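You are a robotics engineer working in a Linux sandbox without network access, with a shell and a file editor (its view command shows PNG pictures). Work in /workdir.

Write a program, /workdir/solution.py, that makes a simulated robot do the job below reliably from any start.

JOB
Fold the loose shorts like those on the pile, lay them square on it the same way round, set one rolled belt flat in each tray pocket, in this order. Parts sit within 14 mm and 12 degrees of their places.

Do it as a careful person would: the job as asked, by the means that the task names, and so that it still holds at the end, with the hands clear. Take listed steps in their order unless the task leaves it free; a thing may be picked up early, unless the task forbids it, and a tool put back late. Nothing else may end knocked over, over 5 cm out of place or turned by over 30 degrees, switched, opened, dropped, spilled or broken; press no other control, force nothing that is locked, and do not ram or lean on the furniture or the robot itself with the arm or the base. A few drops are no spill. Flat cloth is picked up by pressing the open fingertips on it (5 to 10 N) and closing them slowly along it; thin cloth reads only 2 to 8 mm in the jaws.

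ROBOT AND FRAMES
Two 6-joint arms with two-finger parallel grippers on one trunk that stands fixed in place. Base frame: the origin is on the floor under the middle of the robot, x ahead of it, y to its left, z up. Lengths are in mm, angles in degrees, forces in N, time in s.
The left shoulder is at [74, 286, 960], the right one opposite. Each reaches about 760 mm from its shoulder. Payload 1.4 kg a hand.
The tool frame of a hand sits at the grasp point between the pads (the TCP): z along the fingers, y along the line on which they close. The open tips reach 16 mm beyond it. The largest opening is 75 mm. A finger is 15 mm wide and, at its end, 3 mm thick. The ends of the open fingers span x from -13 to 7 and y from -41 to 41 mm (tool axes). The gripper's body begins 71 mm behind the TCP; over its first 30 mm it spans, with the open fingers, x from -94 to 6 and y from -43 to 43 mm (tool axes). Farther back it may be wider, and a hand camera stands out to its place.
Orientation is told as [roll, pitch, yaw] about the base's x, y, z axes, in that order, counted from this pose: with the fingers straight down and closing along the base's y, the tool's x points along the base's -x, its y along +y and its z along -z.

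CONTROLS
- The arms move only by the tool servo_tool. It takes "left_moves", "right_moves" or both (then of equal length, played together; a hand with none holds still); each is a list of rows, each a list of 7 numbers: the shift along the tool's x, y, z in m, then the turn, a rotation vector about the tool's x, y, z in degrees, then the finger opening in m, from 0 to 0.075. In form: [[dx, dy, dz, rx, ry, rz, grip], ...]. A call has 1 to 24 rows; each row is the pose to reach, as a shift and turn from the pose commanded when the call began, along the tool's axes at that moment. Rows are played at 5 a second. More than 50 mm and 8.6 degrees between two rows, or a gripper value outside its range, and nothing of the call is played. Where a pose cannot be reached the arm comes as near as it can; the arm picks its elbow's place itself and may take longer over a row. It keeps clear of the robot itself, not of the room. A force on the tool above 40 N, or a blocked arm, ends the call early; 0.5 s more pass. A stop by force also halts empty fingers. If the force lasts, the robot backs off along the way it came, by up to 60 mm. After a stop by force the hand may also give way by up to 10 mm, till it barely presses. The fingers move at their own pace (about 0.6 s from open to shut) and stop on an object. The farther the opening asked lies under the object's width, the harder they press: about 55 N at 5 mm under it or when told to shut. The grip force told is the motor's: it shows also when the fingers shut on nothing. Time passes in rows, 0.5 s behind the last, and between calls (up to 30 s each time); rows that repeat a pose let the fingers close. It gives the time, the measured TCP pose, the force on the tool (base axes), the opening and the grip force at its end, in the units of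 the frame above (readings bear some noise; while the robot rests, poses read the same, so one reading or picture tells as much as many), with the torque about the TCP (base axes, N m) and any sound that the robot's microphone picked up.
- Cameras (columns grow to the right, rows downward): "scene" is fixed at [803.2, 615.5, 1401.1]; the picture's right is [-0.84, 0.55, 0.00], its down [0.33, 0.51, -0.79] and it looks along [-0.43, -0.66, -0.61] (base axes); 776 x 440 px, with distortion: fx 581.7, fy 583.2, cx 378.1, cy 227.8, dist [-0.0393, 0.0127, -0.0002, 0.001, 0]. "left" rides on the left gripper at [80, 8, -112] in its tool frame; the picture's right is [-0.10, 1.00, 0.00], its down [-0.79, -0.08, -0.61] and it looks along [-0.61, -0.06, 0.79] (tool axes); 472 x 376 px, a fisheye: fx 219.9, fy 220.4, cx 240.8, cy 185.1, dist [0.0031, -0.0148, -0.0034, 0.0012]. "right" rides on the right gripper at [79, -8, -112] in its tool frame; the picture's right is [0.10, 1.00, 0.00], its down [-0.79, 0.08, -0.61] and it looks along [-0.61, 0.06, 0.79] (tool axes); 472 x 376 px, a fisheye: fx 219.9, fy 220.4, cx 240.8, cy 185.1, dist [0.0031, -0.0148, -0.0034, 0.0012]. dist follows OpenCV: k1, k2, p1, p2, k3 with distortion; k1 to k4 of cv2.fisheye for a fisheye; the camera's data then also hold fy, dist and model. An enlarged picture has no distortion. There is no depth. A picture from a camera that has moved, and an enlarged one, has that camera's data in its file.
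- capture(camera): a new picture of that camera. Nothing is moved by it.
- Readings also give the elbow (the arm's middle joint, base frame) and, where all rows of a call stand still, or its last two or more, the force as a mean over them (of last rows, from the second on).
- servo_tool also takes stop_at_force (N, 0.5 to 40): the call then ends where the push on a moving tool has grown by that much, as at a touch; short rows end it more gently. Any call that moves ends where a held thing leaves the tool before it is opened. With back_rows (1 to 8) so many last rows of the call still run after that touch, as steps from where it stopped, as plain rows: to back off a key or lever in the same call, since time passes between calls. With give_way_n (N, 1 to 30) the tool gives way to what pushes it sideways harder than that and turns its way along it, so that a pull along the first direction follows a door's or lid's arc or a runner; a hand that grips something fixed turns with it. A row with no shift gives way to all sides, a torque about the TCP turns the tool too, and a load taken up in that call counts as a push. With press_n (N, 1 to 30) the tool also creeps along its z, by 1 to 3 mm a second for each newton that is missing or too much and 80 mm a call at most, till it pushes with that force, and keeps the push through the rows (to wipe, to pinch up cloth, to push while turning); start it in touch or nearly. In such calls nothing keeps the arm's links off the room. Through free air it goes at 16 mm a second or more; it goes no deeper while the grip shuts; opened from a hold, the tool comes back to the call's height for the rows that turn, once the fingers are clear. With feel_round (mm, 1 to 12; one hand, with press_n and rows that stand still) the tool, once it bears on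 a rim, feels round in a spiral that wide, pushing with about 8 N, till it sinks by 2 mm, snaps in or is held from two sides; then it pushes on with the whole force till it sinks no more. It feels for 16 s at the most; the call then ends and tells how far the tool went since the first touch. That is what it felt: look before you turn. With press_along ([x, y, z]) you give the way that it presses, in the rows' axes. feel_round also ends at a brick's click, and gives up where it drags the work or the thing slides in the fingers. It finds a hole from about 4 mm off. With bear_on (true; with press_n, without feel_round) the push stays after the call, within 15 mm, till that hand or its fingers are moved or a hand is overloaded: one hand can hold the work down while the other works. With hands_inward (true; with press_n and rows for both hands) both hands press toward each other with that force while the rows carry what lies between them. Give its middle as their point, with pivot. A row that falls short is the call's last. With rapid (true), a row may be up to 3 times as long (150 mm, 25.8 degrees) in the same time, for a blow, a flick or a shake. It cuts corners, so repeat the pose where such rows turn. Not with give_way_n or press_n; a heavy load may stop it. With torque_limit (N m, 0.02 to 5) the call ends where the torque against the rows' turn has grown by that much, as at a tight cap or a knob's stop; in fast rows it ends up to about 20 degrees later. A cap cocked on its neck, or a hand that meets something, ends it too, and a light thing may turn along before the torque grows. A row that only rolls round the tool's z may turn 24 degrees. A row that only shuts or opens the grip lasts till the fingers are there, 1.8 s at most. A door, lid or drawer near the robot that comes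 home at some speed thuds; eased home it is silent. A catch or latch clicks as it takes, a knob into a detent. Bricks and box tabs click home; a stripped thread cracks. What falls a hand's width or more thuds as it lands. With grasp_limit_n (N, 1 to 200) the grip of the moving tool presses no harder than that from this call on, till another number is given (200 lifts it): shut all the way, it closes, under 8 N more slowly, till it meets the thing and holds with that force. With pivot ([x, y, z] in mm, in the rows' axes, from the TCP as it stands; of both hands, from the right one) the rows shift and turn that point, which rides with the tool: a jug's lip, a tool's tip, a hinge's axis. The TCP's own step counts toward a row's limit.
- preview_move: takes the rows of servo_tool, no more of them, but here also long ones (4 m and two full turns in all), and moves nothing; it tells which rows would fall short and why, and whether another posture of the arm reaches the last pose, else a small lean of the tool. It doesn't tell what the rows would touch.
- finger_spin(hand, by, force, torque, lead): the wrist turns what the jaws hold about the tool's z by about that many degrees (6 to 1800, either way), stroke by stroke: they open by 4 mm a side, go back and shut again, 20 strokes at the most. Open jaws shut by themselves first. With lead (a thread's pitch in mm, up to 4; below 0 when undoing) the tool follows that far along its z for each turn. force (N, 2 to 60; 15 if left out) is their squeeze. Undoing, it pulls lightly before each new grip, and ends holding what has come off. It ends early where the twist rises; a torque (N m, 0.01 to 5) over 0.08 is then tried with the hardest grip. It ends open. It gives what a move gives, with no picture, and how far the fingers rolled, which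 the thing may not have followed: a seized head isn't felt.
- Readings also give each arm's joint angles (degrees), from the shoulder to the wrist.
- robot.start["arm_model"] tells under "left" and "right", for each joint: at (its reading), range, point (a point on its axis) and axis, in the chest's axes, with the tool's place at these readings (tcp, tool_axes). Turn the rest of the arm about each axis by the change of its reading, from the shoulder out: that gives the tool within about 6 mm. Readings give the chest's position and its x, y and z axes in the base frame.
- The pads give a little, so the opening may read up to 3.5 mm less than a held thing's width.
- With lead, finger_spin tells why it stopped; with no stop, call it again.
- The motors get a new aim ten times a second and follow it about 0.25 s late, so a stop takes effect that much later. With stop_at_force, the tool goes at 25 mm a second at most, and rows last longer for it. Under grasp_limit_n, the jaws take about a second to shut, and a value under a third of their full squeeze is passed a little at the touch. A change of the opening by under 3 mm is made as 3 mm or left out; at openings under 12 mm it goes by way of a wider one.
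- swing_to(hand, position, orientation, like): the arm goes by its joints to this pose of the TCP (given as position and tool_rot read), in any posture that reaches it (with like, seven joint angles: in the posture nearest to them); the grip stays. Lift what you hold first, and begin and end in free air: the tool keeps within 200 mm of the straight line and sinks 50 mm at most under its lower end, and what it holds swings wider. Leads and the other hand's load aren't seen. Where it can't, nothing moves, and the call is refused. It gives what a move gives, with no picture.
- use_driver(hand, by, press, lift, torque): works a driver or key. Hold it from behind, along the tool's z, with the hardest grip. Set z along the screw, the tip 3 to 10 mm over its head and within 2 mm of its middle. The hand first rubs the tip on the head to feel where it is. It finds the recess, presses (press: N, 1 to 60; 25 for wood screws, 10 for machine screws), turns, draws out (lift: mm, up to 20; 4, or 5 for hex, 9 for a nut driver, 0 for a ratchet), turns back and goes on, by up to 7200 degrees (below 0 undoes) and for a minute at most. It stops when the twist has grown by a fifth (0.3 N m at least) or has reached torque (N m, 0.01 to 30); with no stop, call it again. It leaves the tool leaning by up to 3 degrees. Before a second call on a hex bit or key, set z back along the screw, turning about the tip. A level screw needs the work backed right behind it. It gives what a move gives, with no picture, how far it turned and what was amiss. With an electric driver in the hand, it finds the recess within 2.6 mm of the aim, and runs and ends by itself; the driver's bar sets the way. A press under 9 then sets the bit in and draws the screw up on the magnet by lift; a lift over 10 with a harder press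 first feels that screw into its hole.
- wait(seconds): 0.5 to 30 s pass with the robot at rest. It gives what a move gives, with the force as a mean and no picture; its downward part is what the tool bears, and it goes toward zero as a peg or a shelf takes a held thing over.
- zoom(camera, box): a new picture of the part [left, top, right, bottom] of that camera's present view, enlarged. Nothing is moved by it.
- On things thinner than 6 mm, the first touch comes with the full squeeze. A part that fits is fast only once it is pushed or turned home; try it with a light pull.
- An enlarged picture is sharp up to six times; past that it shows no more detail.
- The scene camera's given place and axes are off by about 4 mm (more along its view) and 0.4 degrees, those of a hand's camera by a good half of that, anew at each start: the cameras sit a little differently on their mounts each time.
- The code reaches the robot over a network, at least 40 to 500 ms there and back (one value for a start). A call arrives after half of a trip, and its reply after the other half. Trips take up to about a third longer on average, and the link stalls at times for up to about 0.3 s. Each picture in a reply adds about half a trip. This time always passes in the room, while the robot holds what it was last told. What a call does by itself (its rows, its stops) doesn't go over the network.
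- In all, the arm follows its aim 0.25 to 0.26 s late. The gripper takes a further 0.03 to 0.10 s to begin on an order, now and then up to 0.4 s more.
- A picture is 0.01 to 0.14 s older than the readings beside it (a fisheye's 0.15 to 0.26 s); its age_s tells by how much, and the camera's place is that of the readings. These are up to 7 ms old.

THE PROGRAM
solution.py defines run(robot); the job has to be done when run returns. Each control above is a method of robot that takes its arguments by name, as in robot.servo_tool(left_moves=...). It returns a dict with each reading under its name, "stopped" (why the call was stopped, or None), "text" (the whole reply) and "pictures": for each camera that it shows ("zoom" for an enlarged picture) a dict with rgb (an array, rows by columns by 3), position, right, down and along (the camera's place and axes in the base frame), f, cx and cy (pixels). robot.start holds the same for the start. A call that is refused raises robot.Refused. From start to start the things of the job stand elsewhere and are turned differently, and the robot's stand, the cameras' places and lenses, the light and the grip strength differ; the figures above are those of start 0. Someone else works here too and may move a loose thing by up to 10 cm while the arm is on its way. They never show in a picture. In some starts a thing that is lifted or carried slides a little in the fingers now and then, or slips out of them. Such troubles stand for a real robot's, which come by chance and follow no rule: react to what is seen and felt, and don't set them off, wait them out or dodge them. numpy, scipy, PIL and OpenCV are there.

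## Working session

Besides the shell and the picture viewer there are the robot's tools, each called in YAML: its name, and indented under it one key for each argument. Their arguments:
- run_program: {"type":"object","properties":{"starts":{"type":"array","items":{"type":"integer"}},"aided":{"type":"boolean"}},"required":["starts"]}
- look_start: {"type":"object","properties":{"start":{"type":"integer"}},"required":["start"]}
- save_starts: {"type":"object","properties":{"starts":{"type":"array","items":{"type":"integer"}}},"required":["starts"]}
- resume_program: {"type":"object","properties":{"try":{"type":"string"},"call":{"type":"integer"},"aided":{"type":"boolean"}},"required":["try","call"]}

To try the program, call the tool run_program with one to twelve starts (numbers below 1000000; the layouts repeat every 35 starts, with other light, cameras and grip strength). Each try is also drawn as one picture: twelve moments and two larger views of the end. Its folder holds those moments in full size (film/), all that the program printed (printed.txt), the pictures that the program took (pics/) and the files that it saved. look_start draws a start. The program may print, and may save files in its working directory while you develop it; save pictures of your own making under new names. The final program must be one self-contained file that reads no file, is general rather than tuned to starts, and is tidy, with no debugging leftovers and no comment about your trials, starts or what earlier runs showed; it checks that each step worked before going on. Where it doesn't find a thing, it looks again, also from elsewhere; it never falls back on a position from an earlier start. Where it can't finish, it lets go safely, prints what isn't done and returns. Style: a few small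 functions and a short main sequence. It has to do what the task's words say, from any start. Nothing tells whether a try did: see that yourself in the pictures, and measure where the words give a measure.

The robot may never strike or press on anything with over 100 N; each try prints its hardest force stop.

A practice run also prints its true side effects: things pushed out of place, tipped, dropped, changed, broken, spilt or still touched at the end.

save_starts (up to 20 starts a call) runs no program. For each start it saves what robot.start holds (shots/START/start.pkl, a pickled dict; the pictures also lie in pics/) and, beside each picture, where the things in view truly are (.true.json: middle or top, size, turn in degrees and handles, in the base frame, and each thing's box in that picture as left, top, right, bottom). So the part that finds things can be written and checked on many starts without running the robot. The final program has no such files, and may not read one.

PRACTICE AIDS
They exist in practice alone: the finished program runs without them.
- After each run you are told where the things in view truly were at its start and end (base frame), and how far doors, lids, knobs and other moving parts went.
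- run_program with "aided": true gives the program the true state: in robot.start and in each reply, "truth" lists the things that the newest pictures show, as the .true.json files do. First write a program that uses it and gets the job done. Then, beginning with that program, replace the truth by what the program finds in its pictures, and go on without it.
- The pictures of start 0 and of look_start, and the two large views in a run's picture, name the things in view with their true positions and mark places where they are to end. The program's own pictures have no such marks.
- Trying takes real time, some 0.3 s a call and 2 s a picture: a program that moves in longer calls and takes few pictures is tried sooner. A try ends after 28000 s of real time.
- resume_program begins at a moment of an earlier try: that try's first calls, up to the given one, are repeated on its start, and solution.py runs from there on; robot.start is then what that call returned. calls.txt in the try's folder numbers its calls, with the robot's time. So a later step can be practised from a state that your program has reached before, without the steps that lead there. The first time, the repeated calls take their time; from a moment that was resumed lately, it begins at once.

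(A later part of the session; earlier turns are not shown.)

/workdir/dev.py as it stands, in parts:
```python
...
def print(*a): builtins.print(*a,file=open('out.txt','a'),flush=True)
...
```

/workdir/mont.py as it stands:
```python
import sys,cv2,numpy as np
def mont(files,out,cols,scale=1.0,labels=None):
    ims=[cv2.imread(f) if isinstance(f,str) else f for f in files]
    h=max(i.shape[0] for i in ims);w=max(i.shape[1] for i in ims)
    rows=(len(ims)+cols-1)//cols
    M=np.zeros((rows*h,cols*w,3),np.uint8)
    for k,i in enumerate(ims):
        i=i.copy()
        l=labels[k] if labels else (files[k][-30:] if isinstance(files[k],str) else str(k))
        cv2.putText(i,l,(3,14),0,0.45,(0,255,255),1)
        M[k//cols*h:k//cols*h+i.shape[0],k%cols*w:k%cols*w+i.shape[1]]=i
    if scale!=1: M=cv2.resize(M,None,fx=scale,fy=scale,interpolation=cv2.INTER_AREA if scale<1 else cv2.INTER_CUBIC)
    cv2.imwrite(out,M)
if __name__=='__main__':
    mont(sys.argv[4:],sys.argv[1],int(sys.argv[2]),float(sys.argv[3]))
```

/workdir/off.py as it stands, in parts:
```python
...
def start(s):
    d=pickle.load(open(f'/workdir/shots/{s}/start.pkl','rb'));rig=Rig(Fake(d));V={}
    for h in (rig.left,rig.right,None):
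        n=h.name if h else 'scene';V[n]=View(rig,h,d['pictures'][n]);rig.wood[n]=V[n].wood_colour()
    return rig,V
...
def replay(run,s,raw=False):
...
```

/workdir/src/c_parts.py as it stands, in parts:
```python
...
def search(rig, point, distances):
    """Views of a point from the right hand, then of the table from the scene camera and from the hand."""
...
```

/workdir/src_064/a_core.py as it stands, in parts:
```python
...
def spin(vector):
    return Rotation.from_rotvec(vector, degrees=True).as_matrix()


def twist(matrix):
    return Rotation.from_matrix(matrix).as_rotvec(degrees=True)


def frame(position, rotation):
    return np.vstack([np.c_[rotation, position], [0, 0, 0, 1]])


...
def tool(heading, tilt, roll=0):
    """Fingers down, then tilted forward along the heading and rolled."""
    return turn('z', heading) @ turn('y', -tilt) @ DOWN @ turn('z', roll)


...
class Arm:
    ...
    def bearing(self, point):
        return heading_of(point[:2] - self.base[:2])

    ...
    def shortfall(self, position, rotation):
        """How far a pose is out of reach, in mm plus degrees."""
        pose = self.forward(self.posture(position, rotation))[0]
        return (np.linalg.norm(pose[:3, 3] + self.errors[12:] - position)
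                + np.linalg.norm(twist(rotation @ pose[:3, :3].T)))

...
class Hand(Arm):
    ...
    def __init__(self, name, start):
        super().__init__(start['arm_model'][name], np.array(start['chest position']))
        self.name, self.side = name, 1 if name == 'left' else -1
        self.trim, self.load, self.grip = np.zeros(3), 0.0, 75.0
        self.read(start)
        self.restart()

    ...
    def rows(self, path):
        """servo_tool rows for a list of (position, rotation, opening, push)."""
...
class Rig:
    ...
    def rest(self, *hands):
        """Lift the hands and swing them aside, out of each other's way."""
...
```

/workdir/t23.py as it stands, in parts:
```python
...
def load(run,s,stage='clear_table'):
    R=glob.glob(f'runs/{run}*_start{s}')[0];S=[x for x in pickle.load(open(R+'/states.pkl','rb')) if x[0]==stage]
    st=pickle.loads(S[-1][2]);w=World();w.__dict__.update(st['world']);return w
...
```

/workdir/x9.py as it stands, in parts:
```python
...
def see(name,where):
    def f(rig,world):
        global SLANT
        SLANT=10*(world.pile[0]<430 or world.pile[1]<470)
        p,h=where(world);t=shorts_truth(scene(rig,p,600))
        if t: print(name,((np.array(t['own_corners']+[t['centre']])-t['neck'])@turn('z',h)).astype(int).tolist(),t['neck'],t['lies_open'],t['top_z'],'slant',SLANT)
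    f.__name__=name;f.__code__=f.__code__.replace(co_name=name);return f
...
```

```bash
cd /workdir && for s in 5 9 14 30 2 18; do echo "=== $s"; cut -c1-220 runs/075_start$s/out.txt | grep -v '^  File\|^    ' | head -60; done; grep -h '      w' runs/075_start5/out.txt; cat pv.py
```

```text
=== 5
== survey t 0 real 1
== find_cloth t 96.5 real 134
== clear_table t 128.3 real 154
== hang_up t 236.5 real 249
274 pinch ( left [583.4  55.  740. ] R 36) -> True
== draw_out t 279.9 real 403
== catch_corner t 287.6 real 437
313 pinch ( right [381.9 -17.8 740. ] R 36) -> True
== lay_out t 313.4 real 563
== flat t 330.5 real 638
flat [[-456, 263, -23], [-443, -295, 3], [6, -179, 11], [5, 181, 1], [-222, -4, -3]] [666.0, -8.0, 746.0] 0.91 765.0 slant 10
== take_spine t 331.9 real 640
351 find_spine ( ) -> ([638.7 -11.8 740. ] [292.2 -20.1 740. ] 2.8)
   !! 355.8 servo_tool None ["right hand out of reach, approached as far as the arm can: row 3 (row 3: the arm would meet the robot's body; short by 5.0 mm and 0.0 degrees)"]
   !! 356.9 servo_tool None ["right hand out of reach, approached as far as the arm can: row 1 (row 1: the arm would meet the robot's body; short by 5.0 mm and 0.0 degrees)"]
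357 pinch ( right [292.2 -20.1 740. ] R 75) -> False
   !! 361.5 servo_tool None ["right hand out of reach, approached as far as the arm can: row 3 (row 3: the arm would meet the robot's body; short by 7.0 mm and 0.0 degrees)"]
   !! 362.6 servo_tool None ["right hand out of reach, approached as far as the arm can: row 1 (row 1: the arm would meet the robot's body; short by 4.0 mm and 0.0 degrees)"]
363 pinch ( right [292.5 -27.1 740. ] R 72) -> False
   !! 366.7 servo_tool None ["right hand out of reach, approached as far as the arm can: row 3 (row 3: the arm would meet the robot's body; short by 8.0 mm and 0.0 degrees)"]
   !! 368.0 servo_tool None ["right hand out of reach, approached as far as the arm can: row 2 (row 2: the arm would meet the robot's body; short by 8.0 mm and 0.0 degrees)"]
368 pinch ( right [292.5 -27.1 740. ] R 72) -> False
   !! 372.2 servo_tool None ["right hand out of reach, approached as far as the arm can: row 3 (row 3: the arm would meet the robot's body; short by 6.0 mm and 0.0 degrees)"]
   !! 373.2 servo_tool None ["right hand out of reach, approached as far as the arm can: row 1 (row 1: the arm would meet the robot's body; short by 4.0 mm and 0.0 degrees)"]
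373 pinch ( right [292.5 -27.1 740. ] R 72) -> False
Traceback (most recent call last):
<run_path>.Trouble: the inseams could not be pinched

=== 9
== survey t 0 real 1
== find_cloth t 71.3 real 128
== clear_table t 99.2 real 149
== hang_up t 233.9 real 327
265 pinch ( left [479.  371.2 740. ] R 36) -> True
== draw_out t 270.3 real 453
== catch_corner t 277.4 real 481
298 pinch ( right [386.7  16.6 740. ] R 36) -> True
== lay_out t 297.7 real 572
== flat t 313.2 real 625
flat [[-401, 244, 13], [-419, -211, 0], [-5, -167, 18], [6, 191, 5], [-226, 8, 5]] [700.0, 113.0, 741.0] 0.85 781.0 slant 0
== take_spine t 314.2 real 627
329 find_spine ( ) -> ([674.  115.2 740. ] [306. 123. 740.] 0.2)
   !! 335.4 servo_tool None ["right hand out of reach, approached as far as the arm can: row 1 (row 1: the arm would meet the robot's body; short by 8.0 mm and 0.0 degrees)"]
   !! 336.4 servo_tool None ["right hand out of reach, approached as far as the arm can: row 2 (row 2: the arm would meet the robot's body; short by 3.0 mm and 0.0 degrees)"]
336 pinch ( right [306. 123. 740.] R 75) -> False
   !! 343.1 servo_tool None ["right hand out of reach, approached as far as the arm can: row 1 (row 1: the arm would meet the robot's body; short by 8.0 mm and 0.0 degrees)"]
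   !! 344.0 servo_tool None ["right hand out of reach, approached as far as the arm can: row 2 (row 2: the arm would meet the robot's body; short by 5.0 mm and 0.0 degrees)"]
344 pinch ( right [306. 116. 740.] R 72) -> False
   !! 351.2 servo_tool None ["right hand out of reach, approached as far as the arm can: row 1 (row 1: the arm would meet the robot's body; short by 8.0 mm and 0.0 degrees)"]
   !! 352.2 servo_tool None ["right hand out of reach, approached as far as the arm can: row 2 (row 2: the arm would meet the robot's body; short by 5.0 mm and 0.0 degrees)"]
352 pinch ( right [306. 116. 740.] R 72) -> False
   !! 359.3 servo_tool None ["right hand out of reach, approached as far as the arm can: row 1 (row 1: the arm would meet the robot's body; short by 8.0 mm and 0.0 degrees)"]
   !! 360.3 servo_tool None ["right hand out of reach, approached as far as the arm can: row 2 (row 2: the arm would meet the robot's body; short by 6.0 mm and 0.0 degrees)"]
360 pinch ( right [306. 116. 740.] R 72) -> False
Traceback (most recent call last):
<run_path>.Trouble: the inseams could not be pinched

=== 14
== survey t 0 real 1
== find_cloth t 88.6 real 134
== clear_table t 118.7 real 155
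== hang_up t 256.7 real 287
294 pinch ( left [571.8 540.  740. ] R 36) -> True
== draw_out t 300.3 real 450
== catch_corner t 307.8 real 483
327 pinch ( right [387.1  30.5 740. ] R 36) -> True
== lay_out t 327.1 real 567
== flat t 344.7 real 625
flat [[-430, 285, 4], [-390, -202, -1], [-2, -174, 25], [9, 186, 5], [-224, 11, 3]] [725.0, 197.0, 742.0] 0.88 773.0 slant 10
== take_spine t 345.9 real 626
363 find_spine ( ) -> ([696.1 202.  740. ] [324. 205. 740.] 0.9)
   !! 368.3 servo_tool None ["right hand out of reach, approached as far as the arm can: row 2 (row 2: the arm would meet the robot's body; short by 5.0 mm and 0.0 degrees)"]
   !! 369.2 servo_tool None ["right hand out of reach, approached as far as the arm can: row 1 (row 1: the arm would meet the robot's body; short by 17.0 mm and 0.0 degrees)"]
369 pinch ( right [324. 205. 740.] R 75) -> False
   !! 373.1 servo_tool None ["right hand out of reach, approached as far as the arm can: row 2 (row 2: the arm would meet the robot's body; short by 14.0 mm and 0.0 degrees)"]
   !! 374.0 servo_tool None ["right hand out of reach, approached as far as the arm can: row 1 (row 1: the arm would meet the robot's body; short by 17.0 mm and 0.0 degrees)"]
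374 pinch ( right [324.1 198.  740. ] R 72) -> False
   !! 377.4 servo_tool None ["right hand out of reach, approached as far as the arm can: row 2 (row 2: the arm would meet the robot's body; short by 14.0 mm and 0.0 degrees)"]
   !! 378.4 servo_tool None ["right hand out of reach, approached as far as the arm can: row 1 (row 1: the arm would meet the robot's body; short by 18.0 mm and 0.0 degrees)"]
378 pinch ( right [324.1 198.  740. ] R 72) -> False
   !! 381.7 servo_tool None ["right hand out of reach, approached as far as the arm can: row 2 (row 2: the arm would meet the robot's body; short by 17.0 mm and 0.0 degrees)"]
   !! 382.6 servo_tool None ["right hand out of reach, approached as far as the arm can: row 1 (row 1: the arm would meet the robot's body; short by 16.0 mm and 0.0 degrees)"]
383 pinch ( right [324.1 198.  740. ] R 72) -> False
Traceback (most recent call last):
<run_path>.Trouble: the inseams could not be pinched

=== 30
== survey t 0 real 1
== find_cloth t 76.6 real 125
== clear_table t 105.8 real 146
== hang_up t 279.8 real 322
312 pinch ( left [570.7 548.7 740. ] R 36) -> True
== draw_out t 318.1 real 466
== catch_corner t 325.4 real 496
   !! 339.6 servo_tool stopped in row 6 (right hand): the held thing left the tool; the commanded pose is now the measured one []
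344 pinch ( right [405.2  44.5 740. ] R 36) -> True
== lay_out t 343.5 real 577
== flat t 359.6 real 646
flat [[-452, 272, -22], [-448, -275, 0], [0, -180, 20], [7, 183, 0], [-223, 6, 1]] [711.0, 183.0, 742.0] 0.9 766.0 slant 0
== take_spine t 360.7 real 648
376 find_spine ( ) -> ([684.2 181.8 740. ] [318. 185. 740.] 0.9)
   !! 385.8 servo_tool None ["right hand out of reach, approached as far as the arm can: row 7 (row 7: the arm would meet the robot's body; short by 5.0 mm and 1.0 degrees)"]
387 pinch ( right [318. 185. 740.] R 75) -> False
413 pinch ( right [318.1 178.  740. ] R 72) -> True
435 pinch ( left [684.2 181.8 740. ] R 65) -> True
== fold_along t 434.9 real 834
   !! 448.4 servo_tool None ["right hand out of reach, approached as far as the arm can: row 1 (row 1: the arm would meet the robot's body; short by 17.0 mm and 0.0 degrees)"]
== half t 448.4 real 882
half [[-485, -231, -26], [-470, -253, -1], [-8, -173, 23], [-29, -156, -11], [-234, -112, -8]] [657.0, 413.0, 753.0] 0.47 778.0 slant 0
== fold_across t 449.5 real 887
   !! 450.6 servo_tool None ["right hand out of reach, approached as far as the arm can: row 1 (row 1: the arm would meet the robot's body; short by 40.0 mm and 0.0 degrees)"]
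471 scoop ( {left:([409.  343.7 740. ] R) right:([488.8  98.3 740. ] R)} 45 18) -> True
== folded t 484.1 real 972
folded [[-63, -223, 8], [-112, -264, 6], [-9, -176, 25], [-32, -169, -3], [-161, -114, 5]] [634.0, 209.0, 747.0] 0.31 779.0 slant 0
== stack t 485.2 real 973
496 lie_of (..) -> ([503.5 857.6 740. ] -2.0 [268.2 301.6])
505 lie_of (..) -> ([485.7  82.4 740. ] -1.0 [283.8 287.9])
518 scoop ( {left:([345.9 188.8 740. ] R)} 75 6) -> True
turn 0 0.0 grip [347.7 187.  767.8] w 5.9 d 132
 t=520.3 l p=[342.1 187.6 776.6] e=[ 6.4 -2.2  1.5] re=[-0.9 -1.3  0.2] w=5.9 q=[ 13  14 155 -17  92  93]
turn -65.1 -50.0 grip [704.1 677.2 819.9] w 5.7 d 100
 t=538.2 l p=[694.4 676.  821.1] e=[ 1.9 -0.3 10.2] re=[  7.4 -12.2   9.5] w=5.7 q=[-35  92  25 -20  61 -15]
Traceback (most recent call last):
ValueError: operands could not be broadcast together with shapes (3,) (2,) 

=== 2
== survey t 0 real 1
== find_cloth t 94.5 real 145
== clear_table t 126.1 real 165
   !! 186.2 servo_tool stopped in row 3 (right hand): the held thing left the tool; the commanded pose is now the measured one []
   !! 251.9 servo_tool None ['heard: thud']
   !! 302.2 servo_tool None ['heard: thud']
   !! 334.7 servo_tool stopped in row 3 (right hand): the held thing left the tool; the commanded pose is now the measured one []
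Traceback (most recent call last):
<run_path>.Trouble: a belt could not be set aside

=== 18
== survey t 0 real 1
== find_cloth t 82.7 real 138
== clear_table t 112.8 real 160
== hang_up t 237.3 real 310
269 pinch ( left [454.5 453.2 740. ] R 36) -> True
== draw_out t 274.5 real 442
== catch_corner t 281.9 real 472
304 pinch ( right [384.8  18.6 740. ] R 36) -> True
== lay_out t 304.0 real 562
== flat t 321.1 real 621
flat [[-431, 236, -1], [-451, -239, 3], [-6, -168, 7], [7, 194, 7], [-226, 10, 3]] [705.0, 108.0, 742.0] 0.9 763.0 slant 10
== take_spine t 322.3 real 623
339 find_spine ( ) -> ([674.1 110.4 740. ] [308. 117. 740.] 0.4)
   !! 348.5 servo_tool None ["right hand out of reach, approached as far as the arm can: row 6 (row 6: the arm would meet the robot's body; short by 8.0 mm and 1.0 degrees)"]
350 pinch ( right [308. 117. 740.] R 75) -> False
371 pinch ( right [308. 110. 740.] R 72) -> True
396 pinch ( right [308. 110. 740.] R 72) -> True
   !! 397.7 servo_tool None ["right hand out of reach, approached as far as the arm can: row 3 (row 3: the arm would meet the robot's body; short by 1.0 mm and 9.0 degrees)"]
415 pinch ( left [674.1 110.4 740. ] R 65) -> True
== fold_along t 414.7 real 813
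   !! 424.1 servo_tool None ["right hand out of reach, approached as far as the arm can: row 17 (row 17: the arm would meet the robot's body; short by 20.0 mm and 2.0 degrees)"]
== half t 427.4 real 866
half [[-439, -144, -1], [-409, -264, -1], [19, -160, 4], [-82, -112, -2], [-214, -134, 9]] [632.0, 216.0, 743.0] 0.49 799.0 slant 10
== fold_across t 428.6 real 868
452 scoop ( {left:([420.5 146.2 740. ] R) right:([ 504.9 -113.7  740. ] R)} 45 18) -> False
Traceback (most recent call last):
<run_path>.Trouble: the halved shorts could not be taken up

      w 2.3 62.7
      w 2.3 6.2
      w 0.0 74.6
      w 0.0 71.5
      w 0.0 71.5
      w 0.0 71.5
# pv.py run start first [cols] [scale]: logged pictures in order
from off import *
run=sys.argv[1];ims=[];lab=[]
for s in map(int,sys.argv[2].split(',')):
    rig,V=replay(run,s);sel=sys.argv[3]
    W=[V[int(i)] for i in sel.split(',')] if sel[-1].isdigit() else [v for v in V if any(t in v.name+':'+v.e['tag'] for t in sel.split(','))]
    for v in W:
        im=(255*(v.rgb[...,::-1]/255.)**.75).astype(np.uint8).copy()
        for t in v.truth or []:
            for k,q in enumerate(t.get('own_corners',[])): cv2.circle(im,tuple(map(int,v.pixels(q))),4,[(0,0,255),(0,255,0),(0,255,255),(255,0,255)][k],-1)
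        k=min(560/im.shape[1],380/im.shape[0]);ims.append(cv2.resize(im,None,fx=k,fy=k,interpolation=cv2.INTER_AREA));lab.append(f'{s} {V.index(v)} {v.e["tag"]}')
mont(ims,'v/a.png',int(sys.argv[4]) if len(sys.argv)>4 else 3,float(sys.argv[5]) if len(sys.argv)>5 else .8,lab)
```

```bash
cd /workdir && python pv.py 075 30 'scene:scene,packet_turn,folded_outline' 4 0.75 && cp v/a.png v/b.png && python pv.py 075 5,9,14,18 'scene:scene' 3 0.7; cat off.py coll.py
```

```text
# offline helpers
import glob,pickle,json,sys,numpy as np,cv2
from mont import mont
np.set_printoptions(precision=2,suppress=True,linewidth=200)
exec(''.join(open(f).read()+'\n\n' for f in sorted(glob.glob('/workdir/src/[a-y]_*.py'))))
class Fake:
    class Refused(Exception): pass
    def __init__(s,start): s.start=start
def start(s):
    d=pickle.load(open(f'/workdir/shots/{s}/start.pkl','rb'));rig=Rig(Fake(d));V={}
    for h in (rig.left,rig.right,None):
        n=h.name if h else 'scene';V[n]=View(rig,h,d['pictures'][n]);rig.wood[n]=V[n].wood_colour()
    return rig,V
def entries(R):
    L=[];f=open(R+'/log.pkl','rb')
    while True:
        try: L.append(pickle.load(f))
        except Exception: return L
def replay(run,s,raw=False):
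    R=glob.glob(f'/workdir/runs/{run}*_start{s}')[0];L=entries(R)
    d=pickle.load(open(f'/workdir/shots/{s%35}/start.pkl','rb'));rig=Rig(Fake(d));V=[]
    try:
        st=pickle.loads(pickle.load(open(R+'/states.pkl','rb'))[0][2])
        for h,dd in zip(rig.hands,st['hands']): h.__dict__.update(dd)
    except Exception as e: print(e)
    for e in L:
        h={'left':rig.left,'right':rig.right,'scene':None}[e['cam']];e['pic']['rgb']=cv2.imdecode(e['pic']['rgb'],1)
        if not raw: rig.left.errors,rig.right.errors,rig.mounts,_=e['cal']
        rig.wood=e['cal'][3]
        if h: h.q,h.width=e['q'],e['opening']
        v=View(rig,h,e['pic']);v.truth=e['truth'];v.e=e;V.append(v)
    return rig,V
def truths(V,name): return np.array(list({tuple(t['centre']) for v in V for t in v.truth or [] if t['name']==name}))
def dry(hand,path,step=30):
    "worst shortfall, worst joint step and postures along a path of poses"
    pts=[(np.array(p,float),r,0,0) for p,r in path];q=hand.posture(*pts[0][:2]);worst=jump=0;qs=[q.astype(int).tolist()]
    for a,b in zip(pts,pts[1:]):
        n=int(np.ceil(max(1,np.linalg.norm(b[0]-a[0])/step,np.linalg.norm(twist(a[1].T@b[1]))/7.8)))
        for i in range(n):
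            p,r,*_=between(a,b,(i+1)/n);q2=hand.solve(p,r,q);P=hand.forward(q2)[0]
            worst=max(worst,np.linalg.norm(P[:3,3]-p)+np.linalg.norm(twist(r@P[:3,:3].T)));jump=max(jump,abs(q2-q).max());q=q2
        qs.append(q.astype(int).tolist())
    return int(worst),int(jump),qs
from t32 import *
RAD=np.load('v/radii.npy');_t=np.linspace(0,1,15)[:,None]
def gap(P):
    c=[chain(h,h.posture(*P[h])) for h in P];f=lambda c:c[:,:1]*(1-_t)+c[:,1:]*_t
    return int((np.linalg.norm(f(c[0])[:,None,:,None]-f(c[1])[None,:,None,:],axis=-1).min((2,3))-RAD[:,None]-RAD[None]).min())
```

View /workdir/v/b.png

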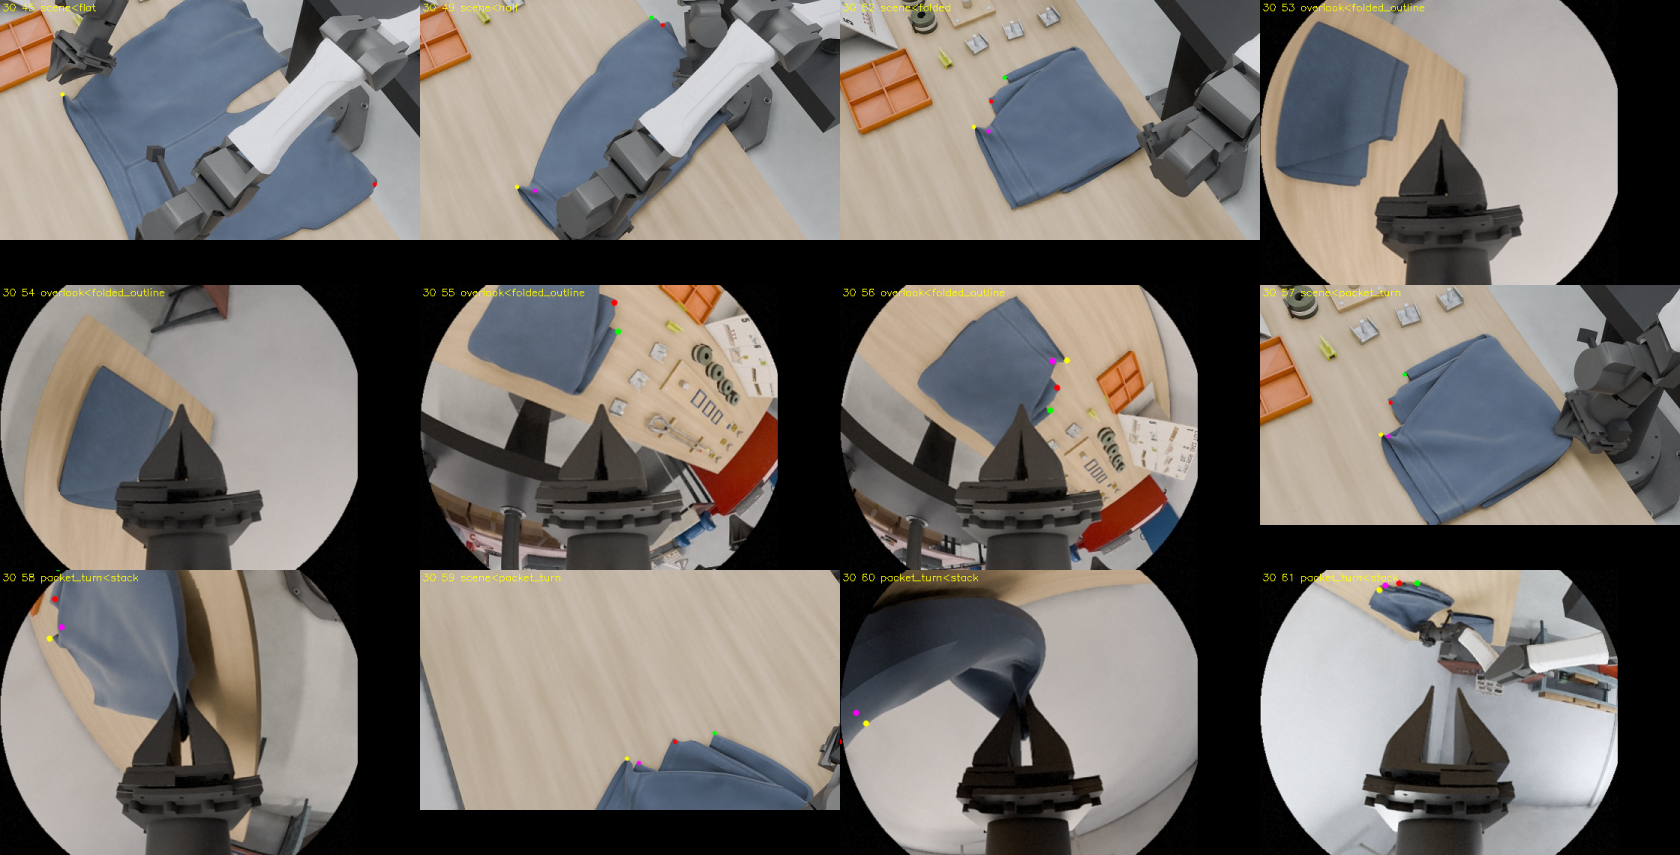

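View /workdir/v/a.png

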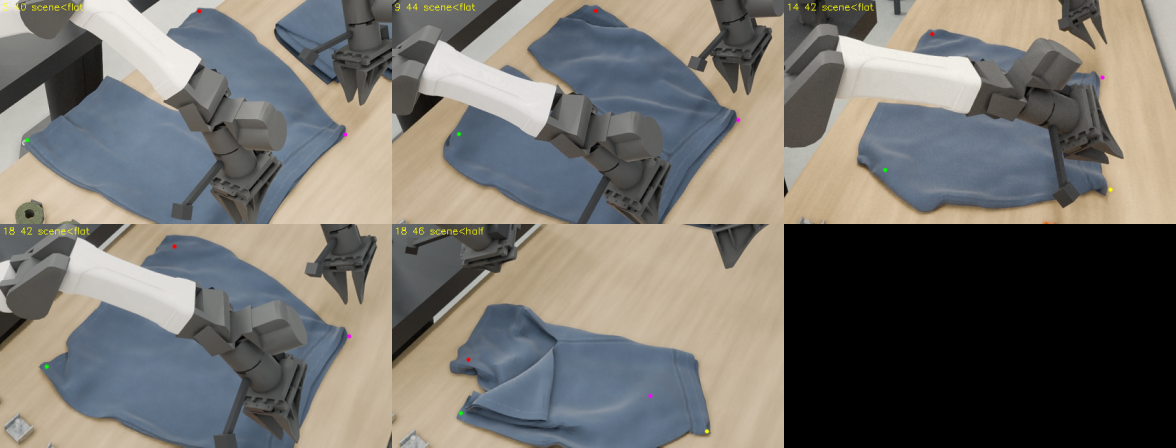

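```bash
cd /workdir && ls runs/075_start30 runs/075_start30/film; cat t32.py; tail -5 runs/075_start30/calls.txt | cut -c1-200; python - <<'E'
import cv2,glob
from mont import mont
f=sorted(glob.glob('runs/075_start30/film/*'))
mont([cv2.imread(x) for x in f[-3:]],'v/a.png',3,0.8,f[-3:])
E
```

```text
runs/075_start30:
calls.txt
film
film.png
log.pkl
out.txt
pics
printed.txt
solution.py
states.pkl

runs/075_start30/film:
00_0s.png
01_12s.png
02_45s.png
03_66s.png
04_95s.png
05_136s.png
06_171s.png
07_243s.png
08_303s.png
09_380s.png
10_537s.png
11_540s.png
from off import *
import re,collections
rig,V=start(0);H={'left':rig.left,'right':rig.right}
D=sum((pickle.load(open(f'runs/067_start{s}/prev.pkl','rb')) for s in (0,1)),[])
def chain(h,q):
    pose,axes,pts=h.forward(q);p=pose[:3,3];Rm=pose[:3,:3];T=lambda *v:p+Rm@v
    w=pts[4]+axes[4]*((pts[3]-pts[4])@axes[4])
    return np.array([(pts[1],pts[2]),(pts[2],pts[3]),(pts[3],w),(w,pts[4]),(w,pts[5]),(pts[5],T(-44,0,-85)),(T(-30,0,-70),T(0,0,0)),(T(0,0,-112),T(80,0,-112)),(T(-44,-40,-85),T(-44,40,-85)),(pts[2],pts[2]),(pts[3],pts[3])])
N='upper fore link4 motor5 link5 body fing cam rack elbow w1'.split()
if __name__=='__main__':
  S=[]
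  for name,A,path,text in D:
    a=H[name];b=H['left' if name=='right' else 'right'];ca=chain(a,a.posture(*A))
    m=re.search(r'(\w+) hand would fall short: row [\d, ]+\(row (\d+): ([^;]*); short by ([\d.]+) mm',text)
    if not m: S.append((0,ca,chain(b,b.posture(*path[-1]))));continue
    if m[1]!=b.name or 'other arm' not in m[3] or int(m[2])<3: continue
    i=int(m[2])-2;sh=float(m[4]);st=np.linalg.norm(path[i][0]-path[i-1][0])
    if sh>st+3: continue
    p,Rm,*_=between((*path[i],0,0),(*path[i-1],0,0),sh/st);S.append((1,ca,chain(b,b.posture(p,Rm))))
  t=np.linspace(0,1,15)[:,None];f=lambda c:c[:,:1]*(1-t)+c[:,1:]*t
  Dm=np.array([np.linalg.norm(f(s[1])[:,None,:,None]-f(s[2])[None,:,None,:],axis=-1).min((2,3)) for s in S]);hit=np.array([s[0] for s in S])>0
  def res(r):
    g=(Dm-r[:,None]-r[None]).min((1,2));return np.where(hit,g,np.minimum(g,0))
  best=min((least_squares(res,np.random.uniform(30,60,Dm.shape[1]),loss='soft_l1',f_scale=4) for _ in range(40)),key=lambda f:f.cost);e=res(best.x)
  print(dict(zip(N,best.x.round().tolist())),np.percentile(e[hit],[2,10,50,90,98]),(e[~hit]<-5).sum())
  G=(Dm-best.x[:,None]-best.x[None])[hit].reshape(hit.sum(),-1).argmin(1);print(collections.Counter(tuple(N[k] for k in sorted(divmod(int(g),Dm.shape[1]))) for g in G).most_common(12))
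  np.save('v/radii.npy',best.x)
380 537.1 s servo_tool
381 538.2 s wait
382 538.3 s capture
383 539.5 s wait
384 539.6 s capture
```

View /workdir/v/a.png

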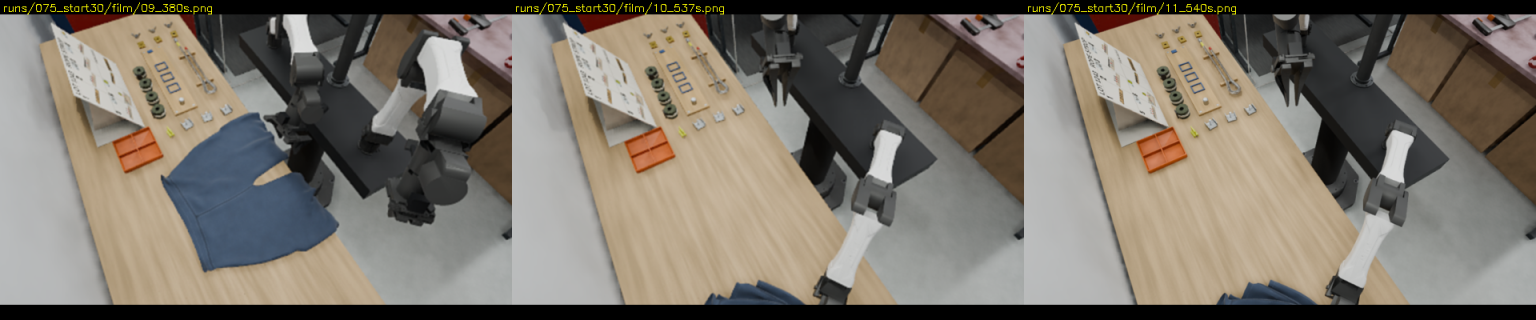

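```bash
cd /workdir && cat ov.py; python - <<'E'
from off import *
for s in (30,):
    rig,V=replay('075',s)
    for v in V[45:58]:
        for t in v.truth or []:
            if 'own_corners' in t and v.name=='scene': print(v.e['tag'],t['corners'],t.get('size'),t['top_z'],t['lies_open'])
print(pickle.load(open('shots/0/start.pkl','rb'))['arm_model']['right']['range'])
E
grep -A1 pinch runs/075_start18/out.txt | grep -v '!!\|--' | tail -8;  grep -A1 pinch runs/075_start30/out.txt | grep -v '!!\|--' | tail -6; python pv.py 075 9,14,18,5 'left:sight_shorts,right:sight_shorts,left:<dictcomp>,right:<listcomp>' 4 0.8
```

```text
from off import *
def ortho(vs,box,cell,z=745,grid=50,org=(0,0),pts=True):
    G=Grid(box[:2],box[2:],cell);acc=np.zeros((*G.x.shape,3));W=np.full(G.x.shape,1e-30)
    for v in vs:
        px=v.pixels(np.dstack([G.x,G.y,0*G.x+z])).astype(np.float32)
        im=cv2.remap(v.rgb[...,::-1].copy(),px,None,cv2.INTER_CUBIC)/np.exp(v.rig.wood[v.name][::-1])*[150,180,205]
        w=v.clear(px)*(500/np.hypot(np.hypot(G.x-v.eye[0],G.y-v.eye[1]),v.eye[2]-z))**16;acc+=im*w[...,None];W+=w
    im=np.clip(255*(np.maximum(acc/W[...,None],0)/255)**.7,0,255).astype(np.uint8)
    if grid:
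        for x in np.arange(-1500,1500,grid):
            for y in np.arange(-1500,1500,grid): cv2.circle(im,tuple(map(int,G.cells(np.array([x+org[0],y+org[1]])))),2 if x==y==0 else 1,(255,255,255) if x%100==0==y%100 else (0,0,0),-1)
    for v in vs[-1:] if pts else []:
        for t in v.truth or []:
            for k,q in enumerate(t.get('own_corners',[])): cv2.circle(im,tuple(map(int,G.cells(np.array(q)))),2,[(0,0,255),(0,255,0),(0,255,255),(255,0,255)][k],-1)
    return im[::-1,::-1].copy()
scene<flat [[713.0, 380.0, 750.0], [259.0, 455.0, 720.0], [266.0, -100.0, 730.0], [715.0, 5.0, 753.0]] None 766.0 0.9
scene<half [[657.0, 413.0, 753.0], [247.0, 292.0, 695.0], [291.0, 19.0, 741.0], [705.0, 247.0, 766.0]] None 778.0 0.47
scene<folded [[634.0, 209.0, 747.0], [358.0, 221.0, 767.0], [356.0, -56.0, 750.0], [628.0, 36.0, 763.0]] None 779.0 0.31
scene<packet_turn [[602.0, 231.0, 754.0], [347.0, 224.0, 793.0], [349.0, -53.0, 751.0], [566.0, -1.0, 770.0]] None 794.0 0.3
[[-148.0, 173.0], [-88.0, 118.0], [0.0, 0.0], [2.0, 175.0], [-88.0, 88.0], [2.0, 178.0], [-118.0, 118.0]]
350 pinch ( right [308. 117. 740.] R 75) -> False
      w 0.0 74.9
371 pinch ( right [308. 110. 740.] R 72) -> True
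      w 0.0 1.9
396 pinch ( right [308. 110. 740.] R 72) -> True
      w 0.0 2.9
415 pinch ( left [674.1 110.4 740. ] R 65) -> True
      w 7.7 2.9
387 pinch ( right [318. 185. 740.] R 75) -> False
      w 0.0 74.8
413 pinch ( right [318.1 178.  740. ] R 72) -> True
      w 0.0 3.6
435 pinch ( left [684.2 181.8 740. ] R 65) -> True
      w 5.0 3.6
```

View /workdir/v/a.png

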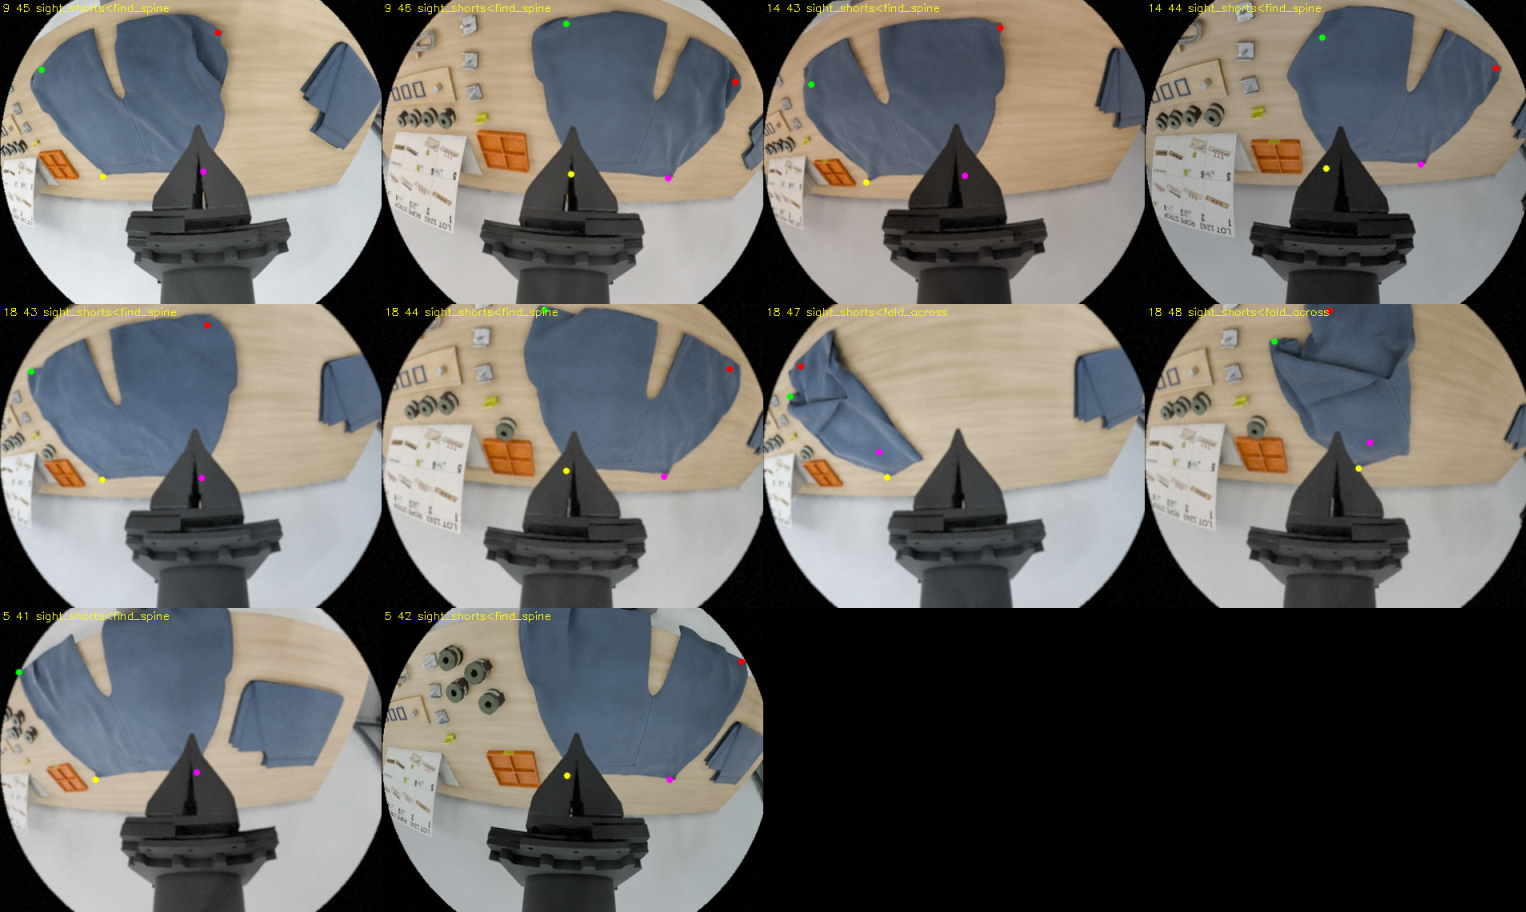

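```bash
cd /workdir && cat x8.py; cat mk.py; cat > x10.py <<'E'
def run(robot):
    rig=Rig(robot);rig.rest(*rig.hands);rng=np.random.default_rng(int(abs(robot.start['right_position'][0])*10));D=[];t=time.time()
    for n in range(100000):
        if len(D)>=330: break
        h=rig.hands[n%3>0]
        y=rng.uniform(-100,330) if h is rig.right else rng.uniform(0,500);z=rng.uniform(752,790) if n%2 else rng.uniform(790,1100)
        b=h.bearing(at((280,y)));k=rng.random()
        if k<.4: R=tool(rng.uniform(-10,30),rng.uniform(0,47))
        elif k<.7: R=spin(np.cross(way(b),UP)*rng.uniform(10,75))@tool(rng.uniform(0,30),0)
        else: R=tool(rng.uniform(-20,90),rng.uniform(25,70),rng.choice([-90,90]))
        path=[(np.array([x,y,z]),R) for x in np.arange(400,100,-14.)]
        path=[p for p in path if h.shortfall(*p)<1]
        if len(path)<8: continue
        path=[(path[0][0]+[0,0,max(0,1000-z)],R)]+path;rows=[]
        for p,R in path:
            row=np.linalg.inv(h.ordered)@frame(p,R);rows.append([*(row[:3,3]/1000).tolist(),*twist(row[:3,:3]).tolist(),0.0])
        try: r=robot.preview_move(**{h.name+'_moves':rows})
        except robot.Refused as e: continue
        D.append((h.name,path,r['text']))
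    pickle.dump(D,open('prev.pkl','wb'));print(len(D),time.time()-t)
E
./mk.py x10.py
```

```text
import re
def prow(hand, poses):
    out=[]
    for p,R in poses:
        row=np.linalg.inv(hand.ordered)@frame(p,R);out.append([*(row[:3,3]/1000).tolist(),*twist(row[:3,:3]).tolist(),0.06])
    return out
def reaching(hand, point, heading, least=0):
    poses = [tips_at(point, tool(heading, tilt)) for tilt in range(least, 76, 5)]
    misses = [max(1, hand.shortfall(position + 8 * way(hand.bearing(point)), rotation)) for position, rotation in poses]
    return poses[np.argmin(misses)],least+5*np.argmin(misses),min(misses)

def run(robot):
    rig=Rig(robot);rig.rest(*rig.hands);far,near=rig.hands
    for ym in (-40,20,80,140,200,260):
        for head in (0,10,20):
          for xm in (665,710):
            M=at((xm,ym));F,ft,miss=reaching(far,M,head)
            if miss>2: continue
            o=[]
            for tilt in (0,15,30,45,60):
              c=''
              for s in (280,310,340,370):
                N=tips_at(M-s*way(head),tool(head,tilt))
                if near.shortfall(*N)>1: c+='-';continue
                up=lambda P:(P[0]+100*UP,P[1])
                r=robot.preview_move(**{near.name+'_moves':prow(near,[up(N),N,N,N,N]),far.name+'_moves':prow(far,[far.goal,far.goal,(F[0]+[-10,150,80],F[1]),(F[0]+[0,60,0],F[1]),F])})
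                t=r['text'];c+='.' if 'every row' in t else 'b' if 'body' in t else 'r' if 'right hand' in t else 'X' if 'other arm' in t else '?'
              o.append(c)
            print(xm,ym,'head',head,'tilt',ft,*o)
#!/usr/bin/env python3
# mk.py exp.py [runs stage [from]]
import sys,glob,pickle,zlib,base64
st={};fr=None
if len(sys.argv)>2:
    for name in sys.argv[2].split(','):
        R=[r for r in glob.glob(f'runs/{name}*') if r.endswith(name) or '_' not in name][0];calls=[l.split() for l in open(R+'/calls.txt')];fr=sys.argv[3]
        S=[s for s in pickle.load(open(R+'/states.pkl','rb')) if s[0]==fr][-1];st[S[1]]=base64.b64encode(zlib.compress(S[2])).decode()
        print(R,'call',max([int(l[0]) for l in calls if float(l[1])<=S[1]+0.05]),'t',S[1])
    if len(sys.argv)>4: fr=sys.argv[4]
src='\n\n'.join(open(f).read() for f in sorted(glob.glob('src/[a-z]_*.py')))
open('solution.py','w').write(src if sys.argv[1]=='final' else src+open('dev.py').read()+f'STATE={st!r}\nFROM={fr!r}\n'+open(sys.argv[1]).read())
```

run_program:
  starts: [5,14,18]
  aided: true

```text
start 5: the program ran to its end; ended at 141 s after 333 calls; force stops 0; side effects: none; picture: runs/076_start5/film.png
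truly, at the start (base frame, mm): blue work shorts middle [489.0, 44.0, 773.0], its own corners (two of the hem, then the upper outer ends) [[443.0, 60.0, 741.0], [441.0, -54.0, 741.0], [548.0, -76.0, 747.0], [583.0, 44.0, 742.0]], the middle of its top edge [511.0, -30.0, 741.0], 18% lying open; orange tray middle [680.0, -356.0, 751.0], turned -85.0 degrees; rolled belt middle [352.0, -369.0, 758.0], turned -151.0 degrees; rolled belt middle [323.0, -481.0, 758.0], turned -66.0 degrees; rolled belt middle [530.0, -169.0, 758.0], turned -95.0 degrees; rolled belt middle [359.0, -256.0, 758.0], turned -165.0 degrees; clip body middle [320.0, -560.0, 759.0], turned -86.0 degrees; clip body middle [405.0, -564.0, 759.0], turned -97.0 degrees; clip body middle [490.0, -568.0, 759.0], turned -81.0 degrees; lot tag middle [565.0, -560.0, 759.0], turned -82.0 degrees
truly, at the end (base frame, mm): blue work shorts middle [489.0, 44.0, 773.0], its own corners (two of the hem, then the upper outer ends) [[443.0, 60.0, 741.0], [441.0, -54.0, 741.0], [548.0, -76.0, 747.0], [583.0, 44.0, 742.0]], the middle of its top edge [511.0, -30.0, 741.0], 18% lying open; orange tray middle [680.0, -356.0, 751.0], turned -85.0 degrees; rolled belt middle [352.0, -369.0, 758.0], turned -151.0 degrees; rolled belt middle [323.0, -481.0, 758.0], turned -66.0 degrees; rolled belt middle [530.0, -169.0, 758.0], turned -95.0 degrees; rolled belt middle [359.0, -256.0, 758.0], turned -165.0 degrees; clip body middle [320.0, -560.0, 759.0], turned -86.0 degrees; clip body middle [405.0, -564.0, 759.0], turned -97.0 degrees; clip body middle [490.0, -568.0, 759.0], turned -81.0 degrees; folded work shorts middle [532.0, 429.0, 764.0], turned -93.0 degrees; lot tag middle [565.0, -560.0, 759.0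], turned -82.0 degrees; folded work shorts middle [523.0, 420.0, 748.0], turned -95.0 degrees

start 14: the program ran to its end; ended at 95 s after 333 calls; force stops 0; side effects: none; picture: runs/076_start14/film.png
truly, at the start (base frame, mm): blue work shorts middle [492.0, 488.0, 773.0], its own corners (two of the hem, then the upper outer ends) [[444.0, 482.0, 741.0], [493.0, 378.0, 741.0], [598.0, 406.0, 747.0], [576.0, 529.0, 742.0]], the middle of its top edge [544.0, 431.0, 741.0], 18% lying open; orange tray middle [658.0, 125.0, 751.0], turned -70.0 degrees; rolled belt middle [300.0, 254.0, 758.0], turned 9.0 degrees; rolled belt middle [263.0, -30.0, 758.0], turned 149.0 degrees; rolled belt middle [369.0, 88.0, 758.0], turned -110.0 degrees; rolled belt middle [509.0, -71.0, 758.0], turned -16.0 degrees; clip body middle [270.0, -160.0, 759.0], turned -86.0 degrees; clip body middle [355.0, -164.0, 759.0], turned -97.0 degrees; clip body middle [440.0, -168.0, 759.0], turned -81.0 degrees; lot tag middle [515.0, -160.0, 759.0], turned -82.0 degrees
truly, at the end (base frame, mm): blue work shorts middle [492.0, 488.0, 773.0], its own corners (two of the hem, then the upper outer ends) [[444.0, 482.0, 741.0], [493.0, 378.0, 741.0], [598.0, 406.0, 747.0], [576.0, 529.0, 742.0]], the middle of its top edge [544.0, 431.0, 741.0], 18% lying open; orange tray middle [658.0, 125.0, 751.0], turned -70.0 degrees; rolled belt middle [300.0, 254.0, 758.0], turned 9.0 degrees; rolled belt middle [263.0, -30.0, 758.0], turned 149.0 degrees; rolled belt middle [369.0, 88.0, 758.0], turned -110.0 degrees; rolled belt middle [509.0, -71.0, 758.0], turned -16.0 degrees; looped wire rope middle [280.0, -465.0, 759.0], turned -90.0 degrees; rope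 rest middle [280.0, -450.0, 747.0], turned -90.0 degrees; leaflet middle [689.0, -450.0, 873.0], turned -90.0 degrees; clip body middle [355.0, -164.0, 759.0], turned -97.0 degrees; clip body middle [440.0, -168.0, 759.0], turned -81.0 degrees; clip saddle middle [360.0, -730.0, 744.0], turned -85.0 degrees; clip body middle [270.0, -160.0, 759.0], turned -86.0 degrees

start 18: the program ran to its end; ended at 90 s after 333 calls; force stops 0; side effects: none; picture: runs/076_start18/film.png
truly, at the start (base frame, mm): blue work shorts middle [365.0, 428.0, 773.0], its own corners (two of the hem, then the upper outer ends) [[317.0, 436.0, 741.0], [335.0, 323.0, 741.0], [444.0, 320.0, 747.0], [458.0, 445.0, 742.0]], the middle of its top edge [399.0, 359.0, 741.0], 18% lying open; orange tray middle [554.0, -72.0, 751.0], turned 17.0 degrees; rolled belt middle [393.0, -68.0, 758.0], turned -9.0 degrees; rolled belt middle [310.0, -4.0, 758.0], turned 97.0 degrees; rolled belt middle [228.0, -153.0, 758.0], turned 10.0 degrees; rolled belt middle [465.0, 175.0, 758.0], turned -117.0 degrees; looped wire rope middle [230.0, -565.0, 759.0], turned -90.0 degrees; rope rest middle [230.0, -550.0, 747.0], turned -90.0 degrees; clip body middle [305.0, -264.0, 759.0], turned -97.0 degrees; clip body middle [220.0, -260.0, 759.0], turned -86.0 degrees; clip body middle [390.0, -268.0, 759.0], turned -81.0 degrees; lot tag middle [465.0, -260.0, 759.0], turned -82.0 degrees; leaflet middle [639.0, -550.0, 873.0], turned -90.0 degrees
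truly, at the end (base frame, mm): blue work shorts middle [365.0, 428.0, 773.0], its own corners (two of the hem, then the upper outer ends) [[317.0, 436.0, 741.0], [335.0, 323.0, 741.0], [444.0, 320.0, 747.0], [458.0, 445.0, 742.0]], the middle of its top edge [399.0, 359.0, 741.0], 18% lying open; orange tray middle [554.0, -72.0, 751.0], turned 17.0 degrees; rolled belt middle [393.0, -68.0, 758.0], turned -9.0 degrees; rolled belt middle [310.0, -4.0, 758.0], turned 97.0 degrees; rolled belt middle [228.0, -153.0, 758.0], turned 10.0 degrees; rolled belt middle [465.0, 175.0, 758.0], turned -117.0 degrees; looped wire rope middle [230.0, -565.0, 759.0], turned -90.0 degrees; rope rest middle [230.0, -550.0, 747.0], turned -90.0 degrees; clip body middle [390.0, -268.0, 759.0], turned -81.0 degrees; clip body middle [305.0, -264.0, 759.0], turned -97.0 degrees; lot tag middle [465.0, -260.0, 759.0], turned -82.0 degrees; leaflet middle [639.0, -550.0, 873.0], turned -90.0 degrees; clip body middle [220.0, -260.0, 759.0], turned -86.0 degrees; folded work shorts middle [412.0, 791.0, 764.0], turned -67.0 degrees; folded work shorts middle [402.0, 792.0, 748.0], turned -70.0 degrees
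```

```bash
cd /workdir && cat > t34.py <<'E'
from t32 import *
import matplotlib;matplotlib.use('Agg');import matplotlib.pyplot as plt
S=[];free=[];C=collections.Counter()
for s in (5,14,18):
  for name,path,text in pickle.load(open(f'runs/076_start{s}/prev.pkl','rb')):
    h=H[name];m=re.search(r'(\w+) hand would fall short: rows? [\d, ]+\(row (\d+): ([^;]*); short by ([\d.]+) mm',text)
    if not m: free.append((name,path[-1]));C['ok']+=1;continue
    C[m[3],int(m[2])<4]+=1
    if 'body' not in m[3] or int(m[2])<3: continue
    i=int(m[2])-1;p,Rm=path[i];S.append((name,p+[min(14,float(m[4])),0,0],Rm))
print(C);pickle.dump((S,free),open('v/body.pkl','wb'))
E
python t34.py 2>&1 | tail -3; python -c "
import pickle
D=pickle.load(open('runs/076_start5/prev.pkl','rb'))
for d in D[:3]: print(d[2][:600])"
```

```text
    import matplotlib;matplotlib.use('Agg');import matplotlib.pyplot as plt
    ^^^^^^^^^^^^^^^^^
ModuleNotFoundError: No module named 'matplotlib'
left hand would fall short: row 18, 19, 20, 21, 22, 23 (row 18: the arm would meet the robot's body; short by 7.0 mm and 0.0 degrees; no clear posture reaches the last pose from here)
right hand would fall short: row 11, 12, 13, 14 (row 11: the arm would meet the robot's body; short by 11.0 mm and 0.0 degrees; no clear posture reaches the last pose from here; it does with the tool turned by [10.0, 6.0, 28.0] degrees about the base axes)
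left hand would fall short: row 18, 19, 20, 21, 22, 23 (row 18: the arm would meet the robot's body; short by 6.0 mm and 0.0 degrees; no clear posture reaches the last pose from here)
```

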